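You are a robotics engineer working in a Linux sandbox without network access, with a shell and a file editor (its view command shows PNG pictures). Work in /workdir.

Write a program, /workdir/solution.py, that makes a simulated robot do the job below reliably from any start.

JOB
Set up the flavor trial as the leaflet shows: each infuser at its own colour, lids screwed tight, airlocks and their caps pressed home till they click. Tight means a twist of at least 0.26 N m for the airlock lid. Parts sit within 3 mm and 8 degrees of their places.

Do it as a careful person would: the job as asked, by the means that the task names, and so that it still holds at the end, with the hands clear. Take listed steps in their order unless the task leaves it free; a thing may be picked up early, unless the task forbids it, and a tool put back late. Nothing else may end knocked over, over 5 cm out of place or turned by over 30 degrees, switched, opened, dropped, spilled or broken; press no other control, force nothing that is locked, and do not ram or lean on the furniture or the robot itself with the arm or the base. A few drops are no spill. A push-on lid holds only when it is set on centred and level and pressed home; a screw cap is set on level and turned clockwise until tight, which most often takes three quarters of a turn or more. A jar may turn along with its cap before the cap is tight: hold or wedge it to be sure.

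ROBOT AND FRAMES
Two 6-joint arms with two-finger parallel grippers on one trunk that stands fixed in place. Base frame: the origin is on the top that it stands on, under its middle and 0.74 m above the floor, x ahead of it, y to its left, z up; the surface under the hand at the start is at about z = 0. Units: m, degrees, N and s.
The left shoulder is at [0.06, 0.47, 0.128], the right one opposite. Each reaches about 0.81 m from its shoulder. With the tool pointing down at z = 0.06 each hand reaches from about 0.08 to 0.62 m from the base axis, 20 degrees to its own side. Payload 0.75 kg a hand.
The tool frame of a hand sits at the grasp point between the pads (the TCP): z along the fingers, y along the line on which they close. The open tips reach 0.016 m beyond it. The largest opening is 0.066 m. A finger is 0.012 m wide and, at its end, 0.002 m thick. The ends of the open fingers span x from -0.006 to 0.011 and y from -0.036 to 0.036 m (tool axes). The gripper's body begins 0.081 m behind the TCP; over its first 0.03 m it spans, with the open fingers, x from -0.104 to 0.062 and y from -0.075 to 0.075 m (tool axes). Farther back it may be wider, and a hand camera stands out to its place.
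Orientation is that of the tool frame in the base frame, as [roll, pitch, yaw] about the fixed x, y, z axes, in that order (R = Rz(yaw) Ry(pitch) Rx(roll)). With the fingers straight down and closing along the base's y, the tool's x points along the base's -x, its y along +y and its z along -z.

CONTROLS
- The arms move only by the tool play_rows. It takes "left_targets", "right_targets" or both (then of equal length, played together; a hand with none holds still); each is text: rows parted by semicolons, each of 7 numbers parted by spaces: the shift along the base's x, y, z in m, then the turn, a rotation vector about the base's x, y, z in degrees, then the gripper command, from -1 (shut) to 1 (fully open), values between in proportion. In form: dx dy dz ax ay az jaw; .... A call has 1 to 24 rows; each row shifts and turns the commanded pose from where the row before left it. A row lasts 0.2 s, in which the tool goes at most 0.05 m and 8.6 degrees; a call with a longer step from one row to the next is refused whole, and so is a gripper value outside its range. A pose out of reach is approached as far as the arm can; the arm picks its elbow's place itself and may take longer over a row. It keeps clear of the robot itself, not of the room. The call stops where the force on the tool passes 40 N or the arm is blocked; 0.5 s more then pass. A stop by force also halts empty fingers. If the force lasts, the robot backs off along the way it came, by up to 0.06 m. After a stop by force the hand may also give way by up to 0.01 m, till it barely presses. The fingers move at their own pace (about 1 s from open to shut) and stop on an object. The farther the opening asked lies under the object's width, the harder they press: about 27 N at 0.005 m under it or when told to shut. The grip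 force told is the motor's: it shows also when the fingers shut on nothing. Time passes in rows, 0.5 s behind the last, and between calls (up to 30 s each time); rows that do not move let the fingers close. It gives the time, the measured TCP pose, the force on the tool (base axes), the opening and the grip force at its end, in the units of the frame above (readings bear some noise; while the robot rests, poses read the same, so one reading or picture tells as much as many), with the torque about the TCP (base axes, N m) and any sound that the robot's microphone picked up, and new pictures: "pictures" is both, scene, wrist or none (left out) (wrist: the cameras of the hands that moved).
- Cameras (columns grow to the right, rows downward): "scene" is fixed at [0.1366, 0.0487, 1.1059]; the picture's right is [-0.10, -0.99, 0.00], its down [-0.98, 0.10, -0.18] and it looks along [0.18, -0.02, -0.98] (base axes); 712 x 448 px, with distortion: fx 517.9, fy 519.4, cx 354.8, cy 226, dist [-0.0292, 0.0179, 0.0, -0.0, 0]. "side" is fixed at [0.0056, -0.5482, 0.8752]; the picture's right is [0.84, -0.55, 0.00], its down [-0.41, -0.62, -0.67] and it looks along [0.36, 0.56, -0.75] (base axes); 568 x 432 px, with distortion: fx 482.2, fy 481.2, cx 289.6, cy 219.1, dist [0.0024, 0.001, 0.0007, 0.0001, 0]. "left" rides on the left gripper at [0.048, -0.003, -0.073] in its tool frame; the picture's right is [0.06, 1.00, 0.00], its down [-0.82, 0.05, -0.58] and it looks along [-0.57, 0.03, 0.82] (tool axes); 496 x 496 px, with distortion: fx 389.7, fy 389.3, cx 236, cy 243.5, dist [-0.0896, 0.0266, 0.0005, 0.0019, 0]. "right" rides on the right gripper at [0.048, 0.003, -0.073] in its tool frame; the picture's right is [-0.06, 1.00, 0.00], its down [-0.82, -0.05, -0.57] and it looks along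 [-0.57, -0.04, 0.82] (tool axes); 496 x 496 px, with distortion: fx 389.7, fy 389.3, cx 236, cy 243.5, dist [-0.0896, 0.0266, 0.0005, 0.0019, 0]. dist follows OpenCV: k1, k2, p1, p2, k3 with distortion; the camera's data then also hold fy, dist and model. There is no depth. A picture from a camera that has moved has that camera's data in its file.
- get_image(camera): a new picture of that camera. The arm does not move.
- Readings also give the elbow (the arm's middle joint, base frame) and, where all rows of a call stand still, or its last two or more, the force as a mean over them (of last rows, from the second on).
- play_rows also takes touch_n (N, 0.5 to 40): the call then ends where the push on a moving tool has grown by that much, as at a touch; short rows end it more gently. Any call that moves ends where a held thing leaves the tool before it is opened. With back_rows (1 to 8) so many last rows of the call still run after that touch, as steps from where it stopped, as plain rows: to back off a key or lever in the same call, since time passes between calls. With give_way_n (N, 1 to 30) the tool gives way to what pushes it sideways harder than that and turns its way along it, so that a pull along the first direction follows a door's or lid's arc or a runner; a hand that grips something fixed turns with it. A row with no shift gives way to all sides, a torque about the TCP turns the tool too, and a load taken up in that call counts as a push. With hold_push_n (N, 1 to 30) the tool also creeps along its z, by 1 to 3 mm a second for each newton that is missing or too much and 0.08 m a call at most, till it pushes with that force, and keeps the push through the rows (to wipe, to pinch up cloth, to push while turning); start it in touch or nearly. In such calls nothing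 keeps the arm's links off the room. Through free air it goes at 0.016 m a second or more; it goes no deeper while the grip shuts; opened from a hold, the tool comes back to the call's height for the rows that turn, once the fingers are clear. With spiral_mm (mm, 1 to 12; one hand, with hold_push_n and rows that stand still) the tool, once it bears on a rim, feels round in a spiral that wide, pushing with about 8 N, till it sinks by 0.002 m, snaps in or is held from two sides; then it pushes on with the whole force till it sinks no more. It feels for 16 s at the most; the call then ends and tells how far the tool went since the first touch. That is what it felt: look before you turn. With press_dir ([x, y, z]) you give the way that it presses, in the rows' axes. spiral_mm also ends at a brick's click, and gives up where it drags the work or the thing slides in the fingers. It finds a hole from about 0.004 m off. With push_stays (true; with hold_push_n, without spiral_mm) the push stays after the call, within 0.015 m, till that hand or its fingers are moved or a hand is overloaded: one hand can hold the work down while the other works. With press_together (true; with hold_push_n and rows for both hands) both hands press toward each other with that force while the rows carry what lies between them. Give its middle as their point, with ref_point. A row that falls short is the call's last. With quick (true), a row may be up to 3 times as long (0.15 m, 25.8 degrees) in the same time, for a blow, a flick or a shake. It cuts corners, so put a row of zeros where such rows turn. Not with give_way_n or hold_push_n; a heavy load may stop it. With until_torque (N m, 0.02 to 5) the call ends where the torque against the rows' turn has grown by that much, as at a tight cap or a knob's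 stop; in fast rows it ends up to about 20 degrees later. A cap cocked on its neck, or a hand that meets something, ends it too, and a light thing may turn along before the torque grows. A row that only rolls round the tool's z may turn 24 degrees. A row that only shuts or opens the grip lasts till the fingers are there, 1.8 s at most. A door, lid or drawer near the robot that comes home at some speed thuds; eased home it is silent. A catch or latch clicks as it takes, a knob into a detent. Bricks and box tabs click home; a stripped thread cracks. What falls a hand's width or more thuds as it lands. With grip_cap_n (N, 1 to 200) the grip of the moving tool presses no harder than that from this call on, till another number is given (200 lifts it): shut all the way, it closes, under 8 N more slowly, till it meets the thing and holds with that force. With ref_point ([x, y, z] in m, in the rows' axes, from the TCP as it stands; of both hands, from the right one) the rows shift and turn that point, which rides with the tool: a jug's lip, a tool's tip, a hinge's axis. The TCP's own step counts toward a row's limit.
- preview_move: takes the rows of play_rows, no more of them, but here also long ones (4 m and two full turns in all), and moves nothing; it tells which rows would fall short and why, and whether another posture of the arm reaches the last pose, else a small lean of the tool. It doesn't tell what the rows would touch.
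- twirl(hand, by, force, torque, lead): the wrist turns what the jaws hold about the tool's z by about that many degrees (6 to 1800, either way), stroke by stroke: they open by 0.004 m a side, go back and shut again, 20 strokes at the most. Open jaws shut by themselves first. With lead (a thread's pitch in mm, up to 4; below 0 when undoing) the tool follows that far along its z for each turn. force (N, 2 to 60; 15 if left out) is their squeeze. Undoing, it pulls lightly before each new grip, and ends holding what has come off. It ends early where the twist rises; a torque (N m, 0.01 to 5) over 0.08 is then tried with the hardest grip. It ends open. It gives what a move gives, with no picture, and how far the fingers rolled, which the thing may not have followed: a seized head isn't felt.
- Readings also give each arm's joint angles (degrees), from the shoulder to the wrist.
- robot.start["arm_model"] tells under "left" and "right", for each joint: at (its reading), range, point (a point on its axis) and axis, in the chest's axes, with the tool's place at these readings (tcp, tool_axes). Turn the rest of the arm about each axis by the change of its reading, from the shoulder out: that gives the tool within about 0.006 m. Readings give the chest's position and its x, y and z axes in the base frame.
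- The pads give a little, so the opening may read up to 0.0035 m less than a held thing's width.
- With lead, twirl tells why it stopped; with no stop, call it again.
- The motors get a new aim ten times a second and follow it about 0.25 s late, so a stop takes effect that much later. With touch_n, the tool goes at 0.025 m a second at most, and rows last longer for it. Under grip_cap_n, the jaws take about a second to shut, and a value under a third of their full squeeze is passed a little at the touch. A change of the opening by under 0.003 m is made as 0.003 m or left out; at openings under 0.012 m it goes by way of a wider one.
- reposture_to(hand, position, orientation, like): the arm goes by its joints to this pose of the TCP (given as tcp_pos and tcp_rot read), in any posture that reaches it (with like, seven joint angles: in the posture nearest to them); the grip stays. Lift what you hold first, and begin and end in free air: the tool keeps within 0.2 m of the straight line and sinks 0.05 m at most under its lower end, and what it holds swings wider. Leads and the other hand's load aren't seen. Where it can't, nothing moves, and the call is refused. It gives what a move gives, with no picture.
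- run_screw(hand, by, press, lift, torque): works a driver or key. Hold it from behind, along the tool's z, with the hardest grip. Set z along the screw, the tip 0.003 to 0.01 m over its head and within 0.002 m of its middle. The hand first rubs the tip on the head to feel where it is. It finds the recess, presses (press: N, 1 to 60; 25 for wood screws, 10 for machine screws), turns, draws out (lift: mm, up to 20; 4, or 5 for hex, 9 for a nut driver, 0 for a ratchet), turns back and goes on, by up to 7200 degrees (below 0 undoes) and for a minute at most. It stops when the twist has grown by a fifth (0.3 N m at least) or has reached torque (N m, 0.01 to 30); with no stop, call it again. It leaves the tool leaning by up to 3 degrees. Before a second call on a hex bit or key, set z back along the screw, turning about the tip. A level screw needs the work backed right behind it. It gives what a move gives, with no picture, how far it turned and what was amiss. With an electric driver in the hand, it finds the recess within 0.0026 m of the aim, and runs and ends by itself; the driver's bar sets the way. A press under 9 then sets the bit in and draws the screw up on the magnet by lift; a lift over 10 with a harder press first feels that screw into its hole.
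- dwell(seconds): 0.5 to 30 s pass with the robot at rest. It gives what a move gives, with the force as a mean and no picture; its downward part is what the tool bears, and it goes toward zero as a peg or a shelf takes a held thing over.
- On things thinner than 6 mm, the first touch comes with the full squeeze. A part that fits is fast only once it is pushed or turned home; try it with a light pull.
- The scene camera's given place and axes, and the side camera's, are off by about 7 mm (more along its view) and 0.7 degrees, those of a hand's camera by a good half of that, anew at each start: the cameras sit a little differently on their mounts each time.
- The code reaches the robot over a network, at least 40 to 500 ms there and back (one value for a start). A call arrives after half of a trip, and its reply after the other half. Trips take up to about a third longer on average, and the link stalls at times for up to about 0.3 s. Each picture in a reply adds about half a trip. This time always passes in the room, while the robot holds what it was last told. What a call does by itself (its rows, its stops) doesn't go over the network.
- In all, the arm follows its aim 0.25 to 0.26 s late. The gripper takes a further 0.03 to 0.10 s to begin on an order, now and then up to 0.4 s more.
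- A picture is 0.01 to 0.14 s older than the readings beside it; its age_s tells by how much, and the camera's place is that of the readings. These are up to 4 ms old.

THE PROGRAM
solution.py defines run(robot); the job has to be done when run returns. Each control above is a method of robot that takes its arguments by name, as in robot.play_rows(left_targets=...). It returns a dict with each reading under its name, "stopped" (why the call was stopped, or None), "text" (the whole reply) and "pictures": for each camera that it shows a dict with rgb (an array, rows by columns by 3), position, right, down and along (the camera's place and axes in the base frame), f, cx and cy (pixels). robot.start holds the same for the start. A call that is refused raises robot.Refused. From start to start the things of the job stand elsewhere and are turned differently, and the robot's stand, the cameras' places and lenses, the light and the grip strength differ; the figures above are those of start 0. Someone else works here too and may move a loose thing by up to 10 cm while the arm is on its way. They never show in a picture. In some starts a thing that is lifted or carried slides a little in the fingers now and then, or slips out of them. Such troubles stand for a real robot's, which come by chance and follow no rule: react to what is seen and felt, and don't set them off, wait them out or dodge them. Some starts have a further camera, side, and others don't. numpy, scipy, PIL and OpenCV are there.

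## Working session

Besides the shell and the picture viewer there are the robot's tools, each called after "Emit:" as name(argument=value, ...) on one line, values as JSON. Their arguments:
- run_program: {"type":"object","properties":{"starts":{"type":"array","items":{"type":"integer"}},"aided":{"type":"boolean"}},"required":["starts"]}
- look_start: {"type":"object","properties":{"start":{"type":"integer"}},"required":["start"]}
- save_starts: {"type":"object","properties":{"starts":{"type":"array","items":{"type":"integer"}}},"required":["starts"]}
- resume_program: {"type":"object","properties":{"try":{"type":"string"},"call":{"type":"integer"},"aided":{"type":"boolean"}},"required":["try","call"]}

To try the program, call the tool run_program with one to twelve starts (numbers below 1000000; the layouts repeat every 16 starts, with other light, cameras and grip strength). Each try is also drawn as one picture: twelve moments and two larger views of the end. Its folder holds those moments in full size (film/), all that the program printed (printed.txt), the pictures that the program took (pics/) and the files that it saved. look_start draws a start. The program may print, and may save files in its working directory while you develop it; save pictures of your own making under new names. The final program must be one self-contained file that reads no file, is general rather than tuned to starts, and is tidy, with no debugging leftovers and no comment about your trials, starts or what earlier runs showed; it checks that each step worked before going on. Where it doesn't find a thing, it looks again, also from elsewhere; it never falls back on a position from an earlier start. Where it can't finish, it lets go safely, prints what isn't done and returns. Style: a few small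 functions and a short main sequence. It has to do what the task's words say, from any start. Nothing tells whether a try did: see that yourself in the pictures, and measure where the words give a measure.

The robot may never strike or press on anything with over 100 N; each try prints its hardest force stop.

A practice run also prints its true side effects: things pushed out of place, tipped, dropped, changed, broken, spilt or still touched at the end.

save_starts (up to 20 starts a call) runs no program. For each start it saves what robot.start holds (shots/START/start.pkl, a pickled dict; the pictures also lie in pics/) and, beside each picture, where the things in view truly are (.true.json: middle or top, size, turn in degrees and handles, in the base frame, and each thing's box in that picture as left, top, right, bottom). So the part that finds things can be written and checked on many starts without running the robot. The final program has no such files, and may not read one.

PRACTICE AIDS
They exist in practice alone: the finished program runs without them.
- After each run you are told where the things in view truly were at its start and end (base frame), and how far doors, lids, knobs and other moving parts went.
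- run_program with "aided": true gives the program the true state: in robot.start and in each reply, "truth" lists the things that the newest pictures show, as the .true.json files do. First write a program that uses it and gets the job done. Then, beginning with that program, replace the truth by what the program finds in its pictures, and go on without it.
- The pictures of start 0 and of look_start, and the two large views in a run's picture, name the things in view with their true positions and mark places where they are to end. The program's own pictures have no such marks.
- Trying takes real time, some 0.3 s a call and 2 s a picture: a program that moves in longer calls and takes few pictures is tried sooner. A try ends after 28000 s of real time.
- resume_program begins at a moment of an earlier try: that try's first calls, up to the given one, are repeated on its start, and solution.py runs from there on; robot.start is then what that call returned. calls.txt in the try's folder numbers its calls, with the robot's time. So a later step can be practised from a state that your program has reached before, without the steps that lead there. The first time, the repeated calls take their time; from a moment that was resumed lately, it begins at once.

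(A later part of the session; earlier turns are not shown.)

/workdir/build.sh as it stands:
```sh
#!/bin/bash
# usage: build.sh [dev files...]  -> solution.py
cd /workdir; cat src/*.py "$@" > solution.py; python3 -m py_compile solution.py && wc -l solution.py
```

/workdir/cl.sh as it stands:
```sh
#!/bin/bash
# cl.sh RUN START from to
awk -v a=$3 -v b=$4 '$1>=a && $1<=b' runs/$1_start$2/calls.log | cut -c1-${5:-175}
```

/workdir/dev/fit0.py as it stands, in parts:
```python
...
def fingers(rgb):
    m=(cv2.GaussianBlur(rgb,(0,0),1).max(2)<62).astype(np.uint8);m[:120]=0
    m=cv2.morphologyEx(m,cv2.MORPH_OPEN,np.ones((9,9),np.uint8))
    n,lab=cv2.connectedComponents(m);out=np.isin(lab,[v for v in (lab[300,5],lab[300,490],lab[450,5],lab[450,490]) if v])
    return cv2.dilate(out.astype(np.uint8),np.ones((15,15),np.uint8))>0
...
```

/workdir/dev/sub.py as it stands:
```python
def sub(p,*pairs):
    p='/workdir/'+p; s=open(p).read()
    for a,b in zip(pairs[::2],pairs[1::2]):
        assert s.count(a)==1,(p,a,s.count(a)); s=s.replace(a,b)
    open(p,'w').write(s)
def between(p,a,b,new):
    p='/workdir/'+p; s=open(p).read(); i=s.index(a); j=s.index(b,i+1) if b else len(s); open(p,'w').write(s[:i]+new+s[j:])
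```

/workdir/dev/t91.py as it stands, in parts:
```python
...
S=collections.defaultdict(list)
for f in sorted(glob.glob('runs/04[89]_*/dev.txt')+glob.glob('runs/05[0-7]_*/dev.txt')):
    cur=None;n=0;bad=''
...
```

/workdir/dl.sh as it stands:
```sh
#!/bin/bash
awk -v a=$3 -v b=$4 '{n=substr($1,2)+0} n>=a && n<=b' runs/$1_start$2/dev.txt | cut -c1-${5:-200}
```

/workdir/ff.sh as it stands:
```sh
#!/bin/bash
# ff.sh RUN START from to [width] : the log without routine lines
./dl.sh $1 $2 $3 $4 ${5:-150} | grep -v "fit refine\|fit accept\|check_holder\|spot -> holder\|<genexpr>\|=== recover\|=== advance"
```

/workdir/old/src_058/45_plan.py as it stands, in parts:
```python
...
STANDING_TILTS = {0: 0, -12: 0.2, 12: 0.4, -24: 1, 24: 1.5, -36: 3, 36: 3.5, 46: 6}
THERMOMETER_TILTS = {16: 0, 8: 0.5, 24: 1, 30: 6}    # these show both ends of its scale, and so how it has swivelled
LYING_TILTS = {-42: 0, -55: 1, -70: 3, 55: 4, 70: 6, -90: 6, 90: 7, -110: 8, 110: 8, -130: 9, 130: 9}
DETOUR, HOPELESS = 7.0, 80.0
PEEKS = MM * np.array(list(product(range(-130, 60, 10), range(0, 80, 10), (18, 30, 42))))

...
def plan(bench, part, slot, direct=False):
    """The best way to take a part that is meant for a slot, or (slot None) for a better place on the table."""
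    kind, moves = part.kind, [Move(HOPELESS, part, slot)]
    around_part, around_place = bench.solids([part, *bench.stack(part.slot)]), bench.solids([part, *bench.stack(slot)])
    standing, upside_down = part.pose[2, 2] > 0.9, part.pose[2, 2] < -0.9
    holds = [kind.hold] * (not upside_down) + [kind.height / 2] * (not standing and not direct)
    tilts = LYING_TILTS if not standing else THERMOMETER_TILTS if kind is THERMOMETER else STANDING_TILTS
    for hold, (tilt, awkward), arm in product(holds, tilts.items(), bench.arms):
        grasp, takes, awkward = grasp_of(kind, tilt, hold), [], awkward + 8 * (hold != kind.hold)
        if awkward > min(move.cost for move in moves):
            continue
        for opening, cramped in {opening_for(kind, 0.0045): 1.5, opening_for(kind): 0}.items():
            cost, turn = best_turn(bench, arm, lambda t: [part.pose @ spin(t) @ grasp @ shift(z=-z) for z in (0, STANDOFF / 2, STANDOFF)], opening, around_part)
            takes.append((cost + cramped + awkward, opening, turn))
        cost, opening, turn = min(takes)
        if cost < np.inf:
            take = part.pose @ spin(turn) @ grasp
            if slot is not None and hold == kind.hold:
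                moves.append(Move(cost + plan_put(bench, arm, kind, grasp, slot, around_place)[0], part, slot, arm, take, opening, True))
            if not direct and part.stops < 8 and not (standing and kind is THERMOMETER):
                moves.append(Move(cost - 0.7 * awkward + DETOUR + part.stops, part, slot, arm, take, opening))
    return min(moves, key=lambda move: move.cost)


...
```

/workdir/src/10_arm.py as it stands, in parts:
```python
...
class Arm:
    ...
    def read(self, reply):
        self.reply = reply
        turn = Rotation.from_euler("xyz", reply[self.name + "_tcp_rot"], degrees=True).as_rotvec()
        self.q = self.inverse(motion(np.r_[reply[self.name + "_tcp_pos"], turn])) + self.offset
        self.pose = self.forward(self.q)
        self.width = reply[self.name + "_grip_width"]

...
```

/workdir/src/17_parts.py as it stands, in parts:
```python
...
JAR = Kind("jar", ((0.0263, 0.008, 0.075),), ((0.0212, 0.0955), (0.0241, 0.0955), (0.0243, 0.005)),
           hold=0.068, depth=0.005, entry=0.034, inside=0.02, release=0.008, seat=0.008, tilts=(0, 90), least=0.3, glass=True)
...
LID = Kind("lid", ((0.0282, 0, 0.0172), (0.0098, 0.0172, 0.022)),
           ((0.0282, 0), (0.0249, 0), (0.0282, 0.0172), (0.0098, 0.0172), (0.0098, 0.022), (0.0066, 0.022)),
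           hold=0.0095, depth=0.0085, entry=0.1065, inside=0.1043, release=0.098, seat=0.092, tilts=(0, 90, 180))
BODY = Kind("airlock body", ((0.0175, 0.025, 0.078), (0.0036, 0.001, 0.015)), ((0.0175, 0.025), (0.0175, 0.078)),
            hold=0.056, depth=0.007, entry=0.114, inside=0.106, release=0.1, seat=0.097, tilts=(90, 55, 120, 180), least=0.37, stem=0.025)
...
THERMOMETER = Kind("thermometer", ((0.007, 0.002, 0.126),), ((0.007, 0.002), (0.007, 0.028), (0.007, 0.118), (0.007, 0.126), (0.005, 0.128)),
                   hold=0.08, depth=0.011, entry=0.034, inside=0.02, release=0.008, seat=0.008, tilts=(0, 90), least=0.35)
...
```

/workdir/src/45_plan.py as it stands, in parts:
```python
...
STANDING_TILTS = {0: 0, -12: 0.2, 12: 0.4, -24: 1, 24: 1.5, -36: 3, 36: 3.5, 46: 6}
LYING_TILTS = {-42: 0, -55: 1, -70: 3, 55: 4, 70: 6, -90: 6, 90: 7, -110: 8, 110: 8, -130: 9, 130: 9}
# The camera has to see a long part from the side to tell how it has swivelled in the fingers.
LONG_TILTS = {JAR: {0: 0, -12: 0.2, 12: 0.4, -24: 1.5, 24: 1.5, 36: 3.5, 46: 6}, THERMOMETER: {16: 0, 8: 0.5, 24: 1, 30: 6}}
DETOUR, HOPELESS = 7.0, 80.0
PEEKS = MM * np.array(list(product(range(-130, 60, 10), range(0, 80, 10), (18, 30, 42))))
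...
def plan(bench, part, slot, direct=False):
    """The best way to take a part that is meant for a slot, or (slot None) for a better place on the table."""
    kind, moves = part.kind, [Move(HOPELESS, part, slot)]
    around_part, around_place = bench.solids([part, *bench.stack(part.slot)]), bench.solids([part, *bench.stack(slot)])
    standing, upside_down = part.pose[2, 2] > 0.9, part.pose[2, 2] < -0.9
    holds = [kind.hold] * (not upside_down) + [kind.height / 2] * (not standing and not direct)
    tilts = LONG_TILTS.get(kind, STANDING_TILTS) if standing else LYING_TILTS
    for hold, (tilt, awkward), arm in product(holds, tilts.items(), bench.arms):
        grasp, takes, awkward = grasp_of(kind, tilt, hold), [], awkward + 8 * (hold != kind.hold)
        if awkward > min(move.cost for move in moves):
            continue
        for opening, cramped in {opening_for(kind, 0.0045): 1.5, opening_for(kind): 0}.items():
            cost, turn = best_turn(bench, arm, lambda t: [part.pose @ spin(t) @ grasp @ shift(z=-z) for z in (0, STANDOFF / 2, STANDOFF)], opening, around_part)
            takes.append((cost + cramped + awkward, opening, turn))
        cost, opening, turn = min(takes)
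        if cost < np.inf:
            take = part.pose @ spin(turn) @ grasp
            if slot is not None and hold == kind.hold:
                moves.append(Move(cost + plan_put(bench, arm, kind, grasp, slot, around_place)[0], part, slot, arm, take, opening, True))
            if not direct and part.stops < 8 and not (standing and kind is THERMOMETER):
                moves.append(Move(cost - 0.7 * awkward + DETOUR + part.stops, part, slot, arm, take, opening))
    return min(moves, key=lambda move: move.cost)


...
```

```bash
cd /workdir && ./ff.sh 060 244 590 860 190 | awk 'NR<22 || NR>58'
```

```text
[592] lower -> None s(-0.6,-1.2,-0.9) s(-1.4,-1.2,1.6) s(0.2,-0.6,-0.6) 116(-0.1,-0.7,-0.5|3) 112(-1.3,-0.8,-0.6|3) 108(-2.1,-0.5,-0.4|3) 105(-1.8,-0.8,0.3|2) 102(-1.8,-1.1,-1.1|4)
[593]   fit see_held body 0.52/0.87 moved [0.  0.4 0.2] tilt 0.1
[597]   fit check_seat body 0.50/1.00 moved [0.3 0.5 1.7] tilt 1.4
[597]   fit check_seat body 0.49/1.00 moved [0.  0.1 0.3] tilt 1.2
[597]   fit check_seat body 0.52/1.00 moved [-0.5 -0.  -1.8] tilt 0.3
[597] press_home airlock body slot 1
[601]   fit check_seat body 0.49/1.00 moved [-2.9 -0.2  2.5] tilt 0.5
[601]   fit check_seat body 0.53/1.00 moved [-0.1  0.1  0.7] tilt 0.4
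[601]   fit check_seat body 0.53/1.00 moved [-3.  -0.2 -0.7] tilt 0.2
[605]    press None [-0.4 -0.1  1.1] F [ 11.4 -13.3   4.4] Mz -0.10 w 0.0 g 20
[606]    press 8 [-1.1 -0.3  0.3] F [ 3.9 -3.  11.1] Mz -0.05 w 0.0 g 21
[607]    press 13 [-1.1 -0.5  0.1] F [ 6.2 -6.6 18.7] Mz -0.11 w 0.0 g 20
[608]    HEARD ['heard: snap']
[608]    press 18 [-0.9  0.1 -0.5] F [ 0.8  2.1 17.6] Mz -0.14 w 0.0 g 21
[610]    press 18 [-3.4  2.8 26.4] F [-6.4 10.4 -5.8] Mz -0.04 w 0.0 g 20
[610] pick_up airlock body left slot 0 tilt -90 head -12 open 51 cost 10.0 turn True at [264.4 415.5  15.3]
[613]   fit examine body 0.52/1.00 moved [-0.7  0.6  1.9] tilt 89.5 | err [-3.4  2.1 -0.8] tilt 90
[617]   fit examine body 0.55/1.00 moved [ 0.1 -0.1  1.1] tilt 89.5 | err [-3.3  2.   0.4] tilt 90
[617]   fit examine body 0.38/0.95 moved [-0.1 -0.1  0.1] tilt 90.6 | err [-27.8   7.4   0.7] tilt 90
[618] reach_in -> [-1.1 -1.7 -0.8] F [-0.8 -0.8  4.2] Mz -0.03 w 51.3 g 0
[619] pick_up -> airlock body left slot 0 tilt -90 head -13 open 51 cost 9.2 turn True at [263.7 416.   18.4] F [ 2.3 -3.   2.5] Mz 0.04 w 34.2 g 17 grasp off [3.6 0.  7.1]
[745]   fit see_held body 0.36/0.92 moved [-0.2  0.2  0.1] tilt 0.6 | err [-2.3 -0.  -1.2] tilt 1
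[747]   fit see_held body 0.37/0.92 moved [-0.2  0.2  0. ] tilt 0.6 | err [-1.7  0.9 -1.2] tilt 2
[754] lower -> None s(1.5,1.2,-0.6) s(-0.2,-0.3,1.2) 116(0.0,-0.5,-0.4|4) 112(-0.1,-1.4,0.4|6) 108(-0.1,-1.5,3.6|9) 105(-0.1,-1.6,7.1|11)
[755]   fit see_held body 0.35/0.92 moved [-0.2  0.2  0. ] tilt 0.7 | err [-2.4  0.9 -1.2] tilt 1
[757]   fit see_held body 0.35/0.92 moved [-0.1  0.2  0.1] tilt 1.4 | err [-2.   1.2 -1.3] tilt 3
[763] lower -> None s(0.9,0.5,3.6) s(-0.5,0.2,0.3) 116(-0.7,0.4,0.8|3) 112(-0.5,0.2,1.5|4) 108(-0.7,0.3,4.9|8)
[764]   fit see_held body 0.36/0.92 moved [-0.2  0.2  0. ] tilt 0.1 | err [-1.9  0.8 -1. ] tilt 1
[766]   fit see_held body 0.35/0.92 moved [-0.3  0.  -0. ] tilt 0.7 | err [-2.4  1.1 -0.9] tilt 2
[775] lower -> None s(3.0,2.0,1.2) s(-0.1,-1.2,-0.3) s(0.2,-1.1,0.1) s(0.2,-0.5,1.8) 116(0.2,-0.7,1.1|3) 112(0.2,-0.6,1.5|5) 108(0.2,-0.5,5.0|7) 105(0.5,-0.6,8.4|11)
[776]   fit see_held body 0.35/0.92 moved [-0.1  0.3  0.1] tilt 0.6 | err [-1.7  1.  -0.9] tilt 1
[778]   fit see_held body 0.36/0.92 moved [-0.2  0.2  0. ] tilt 0.6 | err [-1.7  0.3 -1.1] tilt 2
[786] lower -> None s(2.7,2.1,1.9) s(-1.0,0.2,1.7) s(-0.5,-0.2,1.4) s(0.6,0.0,1.7) 116(-0.5,-0.9,0.3|3) 112(-0.8,-0.8,1.3|6) 108(-0.7,-0.7,4.8|8)
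[787]   fit see_held body 0.36/0.92 moved [-0.3  0.1 -0.1] tilt 0.3 | err [-2.1  1.2 -1.1] tilt 1
[789]   fit see_held body 0.37/0.92 moved [-0.3  0.1 -0. ] tilt 0.7 | err [-2.2  1.1 -1.7] tilt 2
[796] lower -> None s(0.5,0.3,3.3) s(-0.7,-0.1,-1.4) s(-0.2,0.3,-1.3) 116(-0.4,-0.1,-1.2|4) 112(-0.3,-0.4,1.1|6) 108(-0.1,-0.3,4.5|11)
[797]   fit see_held body 0.33/0.92 moved [-0.2  0.2 -0. ] tilt 0.3 | err [-2.4  0.9 -1.3] tilt 1
[799]   fit see_held body 0.35/0.91 moved [-0.2  0.1  0.1] tilt 1.0 | err [-2.9  1.  -1. ] tilt 2
[807] lower -> None s(0.0,2.0,2.3) s(-0.0,-1.0,-0.3) s(0.1,-0.6,1.9) s(-1.9,0.5,-1.6) 116(-2.2,-0.5,-2.2|3) 112(-1.9,-0.7,1.2|8) 108(-2.0,-0.5,4.6|11)
[808]   fit see_held body 0.37/0.92 moved [-0.2  0.2 -0.1] tilt 1.0 | err [-2.4  0.8 -1.3] tilt 1
[810]   fit see_held body 0.36/0.92 moved [-0.3  0.2 -0. ] tilt 1.3 | err [-2.6  0.3 -1.3] tilt 2
[810] !!! MISHAP the airlock body does not go in
[810] set_down airlock body
[815]   fit see_held body 0.29/0.91 moved [-0.7 -0.4 -0.4] tilt 90.1 | err [-1.8  0.3 -2.8] tilt 91
[825] pick_up airlock body left slot 0 tilt -42 head 161 open 51 cost 1.9 turn True at [100.  140.   17.5]
[830]   fit examine body 0.45/1.00 moved [5.  3.7 1.7] tilt 89.6 | err [ 1.  -0.3  1.2] tilt 90
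[834]   fit examine body 0.51/1.00 moved [-0.4 -0.3  0.5] tilt 89.8 | err [ 0.6 -0.6  1.6] tilt 90
[834]   fit examine body 0.37/1.00 moved [ 0.9 -0.7  0.4] tilt 90.8 | err [ 23.3 -13.5   2.2] tilt 90
[835] reach_in -> [0.1 0.  0.6] F [  4.6 -10.4  -4.6] Mz -0.03 w 51.3 g 0
[836] pick_up -> airlock body left slot 0 tilt -42 head 161 open 51 cost 1.2 turn True at [104.6 143.4  19.6] F [ 3.9 -9.6 -0.2] Mz -0.07 w 35.1 g 18 grasp off [4.  0.  5.8]
[840]   fit see_held body 0.53/0.89 moved [-0.5  0.  -0.5] tilt 1.3 | err [0.7 3.2 0.6] tilt 1
[840]   fit see_place holder 0.61/0.12 moved [ 1.7 -0.2 -0.1] tilt 0.0 | err [ 2.1  2.5 -0.1] tilt 0
[840]   fit see_place lid 0.84/1.00 moved [-0.6  0.2  0.4] tilt 0.3 | err [0.1 3.9 0.3] tilt 0
[848] lower -> None s(-0.1,0.0,0.6) 116(0.6,-0.6,0.3|4) 112(0.4,-0.6,0.2|4) 108(-0.3,-0.1,0.2|4) 105(0.3,-0.5,-0.2|4) 102(0.4,-0.5,0.4|4) 98(-0.2,-0.4,0.7|6)
[849]   fit see_held body 0.37/0.89 moved [-0.2  0.3  0. ] tilt 0.1 | err [-0.3  3.7  0.1] tilt 1
[853]   fit check_seat body 0.58/1.00 moved [0.3 0.3 2. ] tilt 0.6 | err [0.4 4.3 1.3] tilt 0
[853]   fit check_seat body 0.60/1.00 moved [0.1 0.1 0.5] tilt 0.5 | err [0.5 4.4 1.8] tilt 0
[853]   fit check_seat body 0.59/1.00 moved [ 0.   0.2 -1.6] tilt 0.2 | err [0.1 4.2 1.7] tilt 0
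[853] press_home airlock body slot 0
[856]   fit check_seat body 0.47/1.00 moved [-1.  -0.3  1.8] tilt 0.4 | err [-0.3  3.4  0.8] tilt 0
[856]   fit check_seat body 0.52/1.00 moved [-0.1  0.1  0.7] tilt 0.3 | err [-0.4  3.6  1.4] tilt 0
[856]   fit check_seat body 0.52/1.00 moved [-1.4 -0.4 -1.4] tilt 0.5 | err [-0.6  3.4  1.6] tilt 0
```

```bash
cd /workdir && ./cl.sh 060 246 299 308 200; ./cl.sh 057 238 836 844 200;  ./cl.sh 057 215 805 813 200; for p in "lid .* tilt \(3[3-9]\|4[0-9]\) .*turn True" "body .* tilt -\(8[5-9]\|9[0-9]\) .*turn True"; do grep -l "pick_up -> .*$p" runs/05[0-7]*/dev.txt runs/060*/dev.txt | sed 's/.*start//;s/\/dev.txt//' | awk '{print $1%16}' | sort -n | uniq -c | tr '\n' ';'; echo; done
```

```text
299 l travel<stand_over [370.2  32.5 168.3] F [-8.9 15.5 -5.2] w 65.9 lid[374, 36, 109]/0/-156 inf[374, 37, 83]/0/67 jar[374, 36, 56]/0/154
300 l travel<stand_over [371.8  31.9 153.5] F [ 1.9 -3.3  2.7] w 65.9 lid[374, 36, 109]/0/-156 inf[374, 37, 83]/0/67 jar[374, 36, 56]/0/154
302 l line_up<screw_down [372.6  31.8 144. ] F [  8.8 -13.1   2.4] w 65.9 lid[374, 36, 109]/0/-156 inf[374, 37, 83]/0/67 jar[374, 36, 56]/0/154
303 l settle<line_up [376.1  35.7 132. ] F [ 7.6 -8.7  2.3] w 65.9 lid[374, 36, 109]/0/-156 inf[374, 37, 83]/0/67 jar[374, 36, 56]/0/154
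304 l settle<line_up [370.8  30.7 140.6] F [ 2.4 -5.4  3.7] w 65.9 lid[374, 36, 109]/0/-156 inf[374, 37, 83]/0/67 jar[374, 36, 56]/0/154
305 l settle<line_up [371.2  34.4 133.2] F [  9.1 -12.1   2.7] w 65.9 lid[374, 36, 109]/0/-156 inf[374, 37, 83]/0/67 jar[374, 36, 56]/0/154
306 l settle<line_up [372.7  32.7 143.5] F [ 3.2 -4.   2.6] w 65.9 lid[374, 36, 109]/0/-156 inf[374, 37, 83]/0/67 jar[374, 36, 56]/0/154
307 l reach_in<screw_down [372.7  31.1 127.6] F [ 1.8 -0.3  4.2] w 65.9 lid[374, 36, 109]/0/-156 inf[374, 37, 83]/0/67 jar[374, 36, 56]/0/154
308 l relax<free_hands [372.8  30.2 133.9] F [-6.7 10.3 -3.4] w 65.9 lid[374, 36, 109]/0/-156 inf[374, 37, 83]/0/67 jar[374, 36, 56]/0/154
837 r line_up<pick_up [ 61.9 -83.8  57. ] F [ 1.1 -6.2  0.9] w 51.0
838 r settle<line_up [ 63.  -82.8  51.2] F [0.3 1.9 3.4] w 51.0
839 r settle<line_up [ 62.5 -85.4  52.8] F [0.3 1.2 3.7] w 51.0
840 r settle<line_up [ 62.4 -84.1  51.8] F [-0.5  1.6  3.8] w 51.0
842 r reach_in<pick_up [ 79.4 -75.9  30.6] F [ 1.7 -6.1  1.9] w 51.0 bod[121, -76, 18]/90/119
843 r anchor<reach_in [ 79.2 -76.2  28.7] F [-0.8  0.3  2.4] w 51.0 bod[121, -76, 18]/90/119
844 r relax<free_hands [ 79.2 -76.4  28.5] F [0.3 0.9 2. ] w 51.0 bod[121, -76, 18]/90/119
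805 l settle<line_up [429.5  -8.6  48.5] F [ 5.6 -4.3  3.1] w 43.7 bod[417, -29, 23]/59/25
807 l line_up<pick_up [432.3 -10.1  50.9] F [-13.1  12.2   0.6] w 43.7 bod[417, -29, 23]/59/25
808 l settle<line_up [436.9  -8.3  43.5] F [-0.6  2.3  3.4] w 43.7 bod[417, -29, 23]/59/25
809 l settle<line_up [432.4 -10.7  39.9] F [ 4.3 -2.   2. ] w 43.7 bod[417, -29, 23]/59/25
810 l settle<line_up [435.6  -8.1  43.2] F [ 6.7 -5.   1.5] w 43.7 bod[417, -29, 23]/59/25
811 l settle<line_up [432.3  -7.5  36.4] F [ 9.8 -8.   0.7] w 43.7 bod[417, -29, 23]/59/25
812 l reach_in<pick_up [428.1 -24.5  23.1] F [-12.1  15.7   6.9] w 44.2 bod[417, -29, 23]/59/25
813 l relax<free_hands [428.2 -25.4  23. ] F [ 14.  -11.7   0.7] w 43.7 bod[417, -29, 23]/59/25
      6 0;      5 4;      4 5;      7 6;      3 7;      5 8;      1 10;      4 13;
      5 4;      1 8;      6 10;      3 13;
```

```bash
cd /workdir && rm -rf old/src_060 && cp -r src old/src_060 && python3 - <<'E'
exec(open('/workdir/dev/sub.py').read())
sub('src/45_plan.py', """LYING_TILTS = {-42: 0, -55: 1, -70: 3, 55: 4, 70: 6, -90: 6, 90: 7, -110: 8, 110: 8, -130: 9, 130: 9}
# The camera has to see a long part from the side to tell how it has swivelled in the fingers.
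LONG_TILTS = {JAR: {0: 0, -12: 0.2, 12: 0.4, -24: 1.5, 24: 1.5, 36: 3.5, 46: 6}, THERMOMETER: {16: 0, 8: 0.5, 24: 1, 30: 6}}
""", """THERMOMETER_TILTS = {16: 0, 8: 0.5, 24: 1, 30: 6}    # these show both ends of its scale, and so how it has swivelled
LYING_TILTS = {-42: 0, -55: 1, -70: 3, 55: 4, 70: 6, -90: 6, 90: 7, -110: 8, 110: 8, -130: 9, 130: 9}
CLUMSY = {(JAR, -36), (LID, 36), (LID, 46), (BODY, -90), (BODY, 90)}    # held so, a part can be moved but hardly lined up by sight
""", "    tilts = LONG_TILTS.get(kind, STANDING_TILTS) if standing else LYING_TILTS\n", "    tilts = LYING_TILTS if not standing else THERMOMETER_TILTS if kind is THERMOMETER else STANDING_TILTS\n",
"            if slot is not None and hold == kind.hold:\n", "            if slot is not None and hold == kind.hold and (kind, tilt) not in CLUMSY:\n")
E
./build.sh dev/log.py
```

```text
1642 solution.py
```

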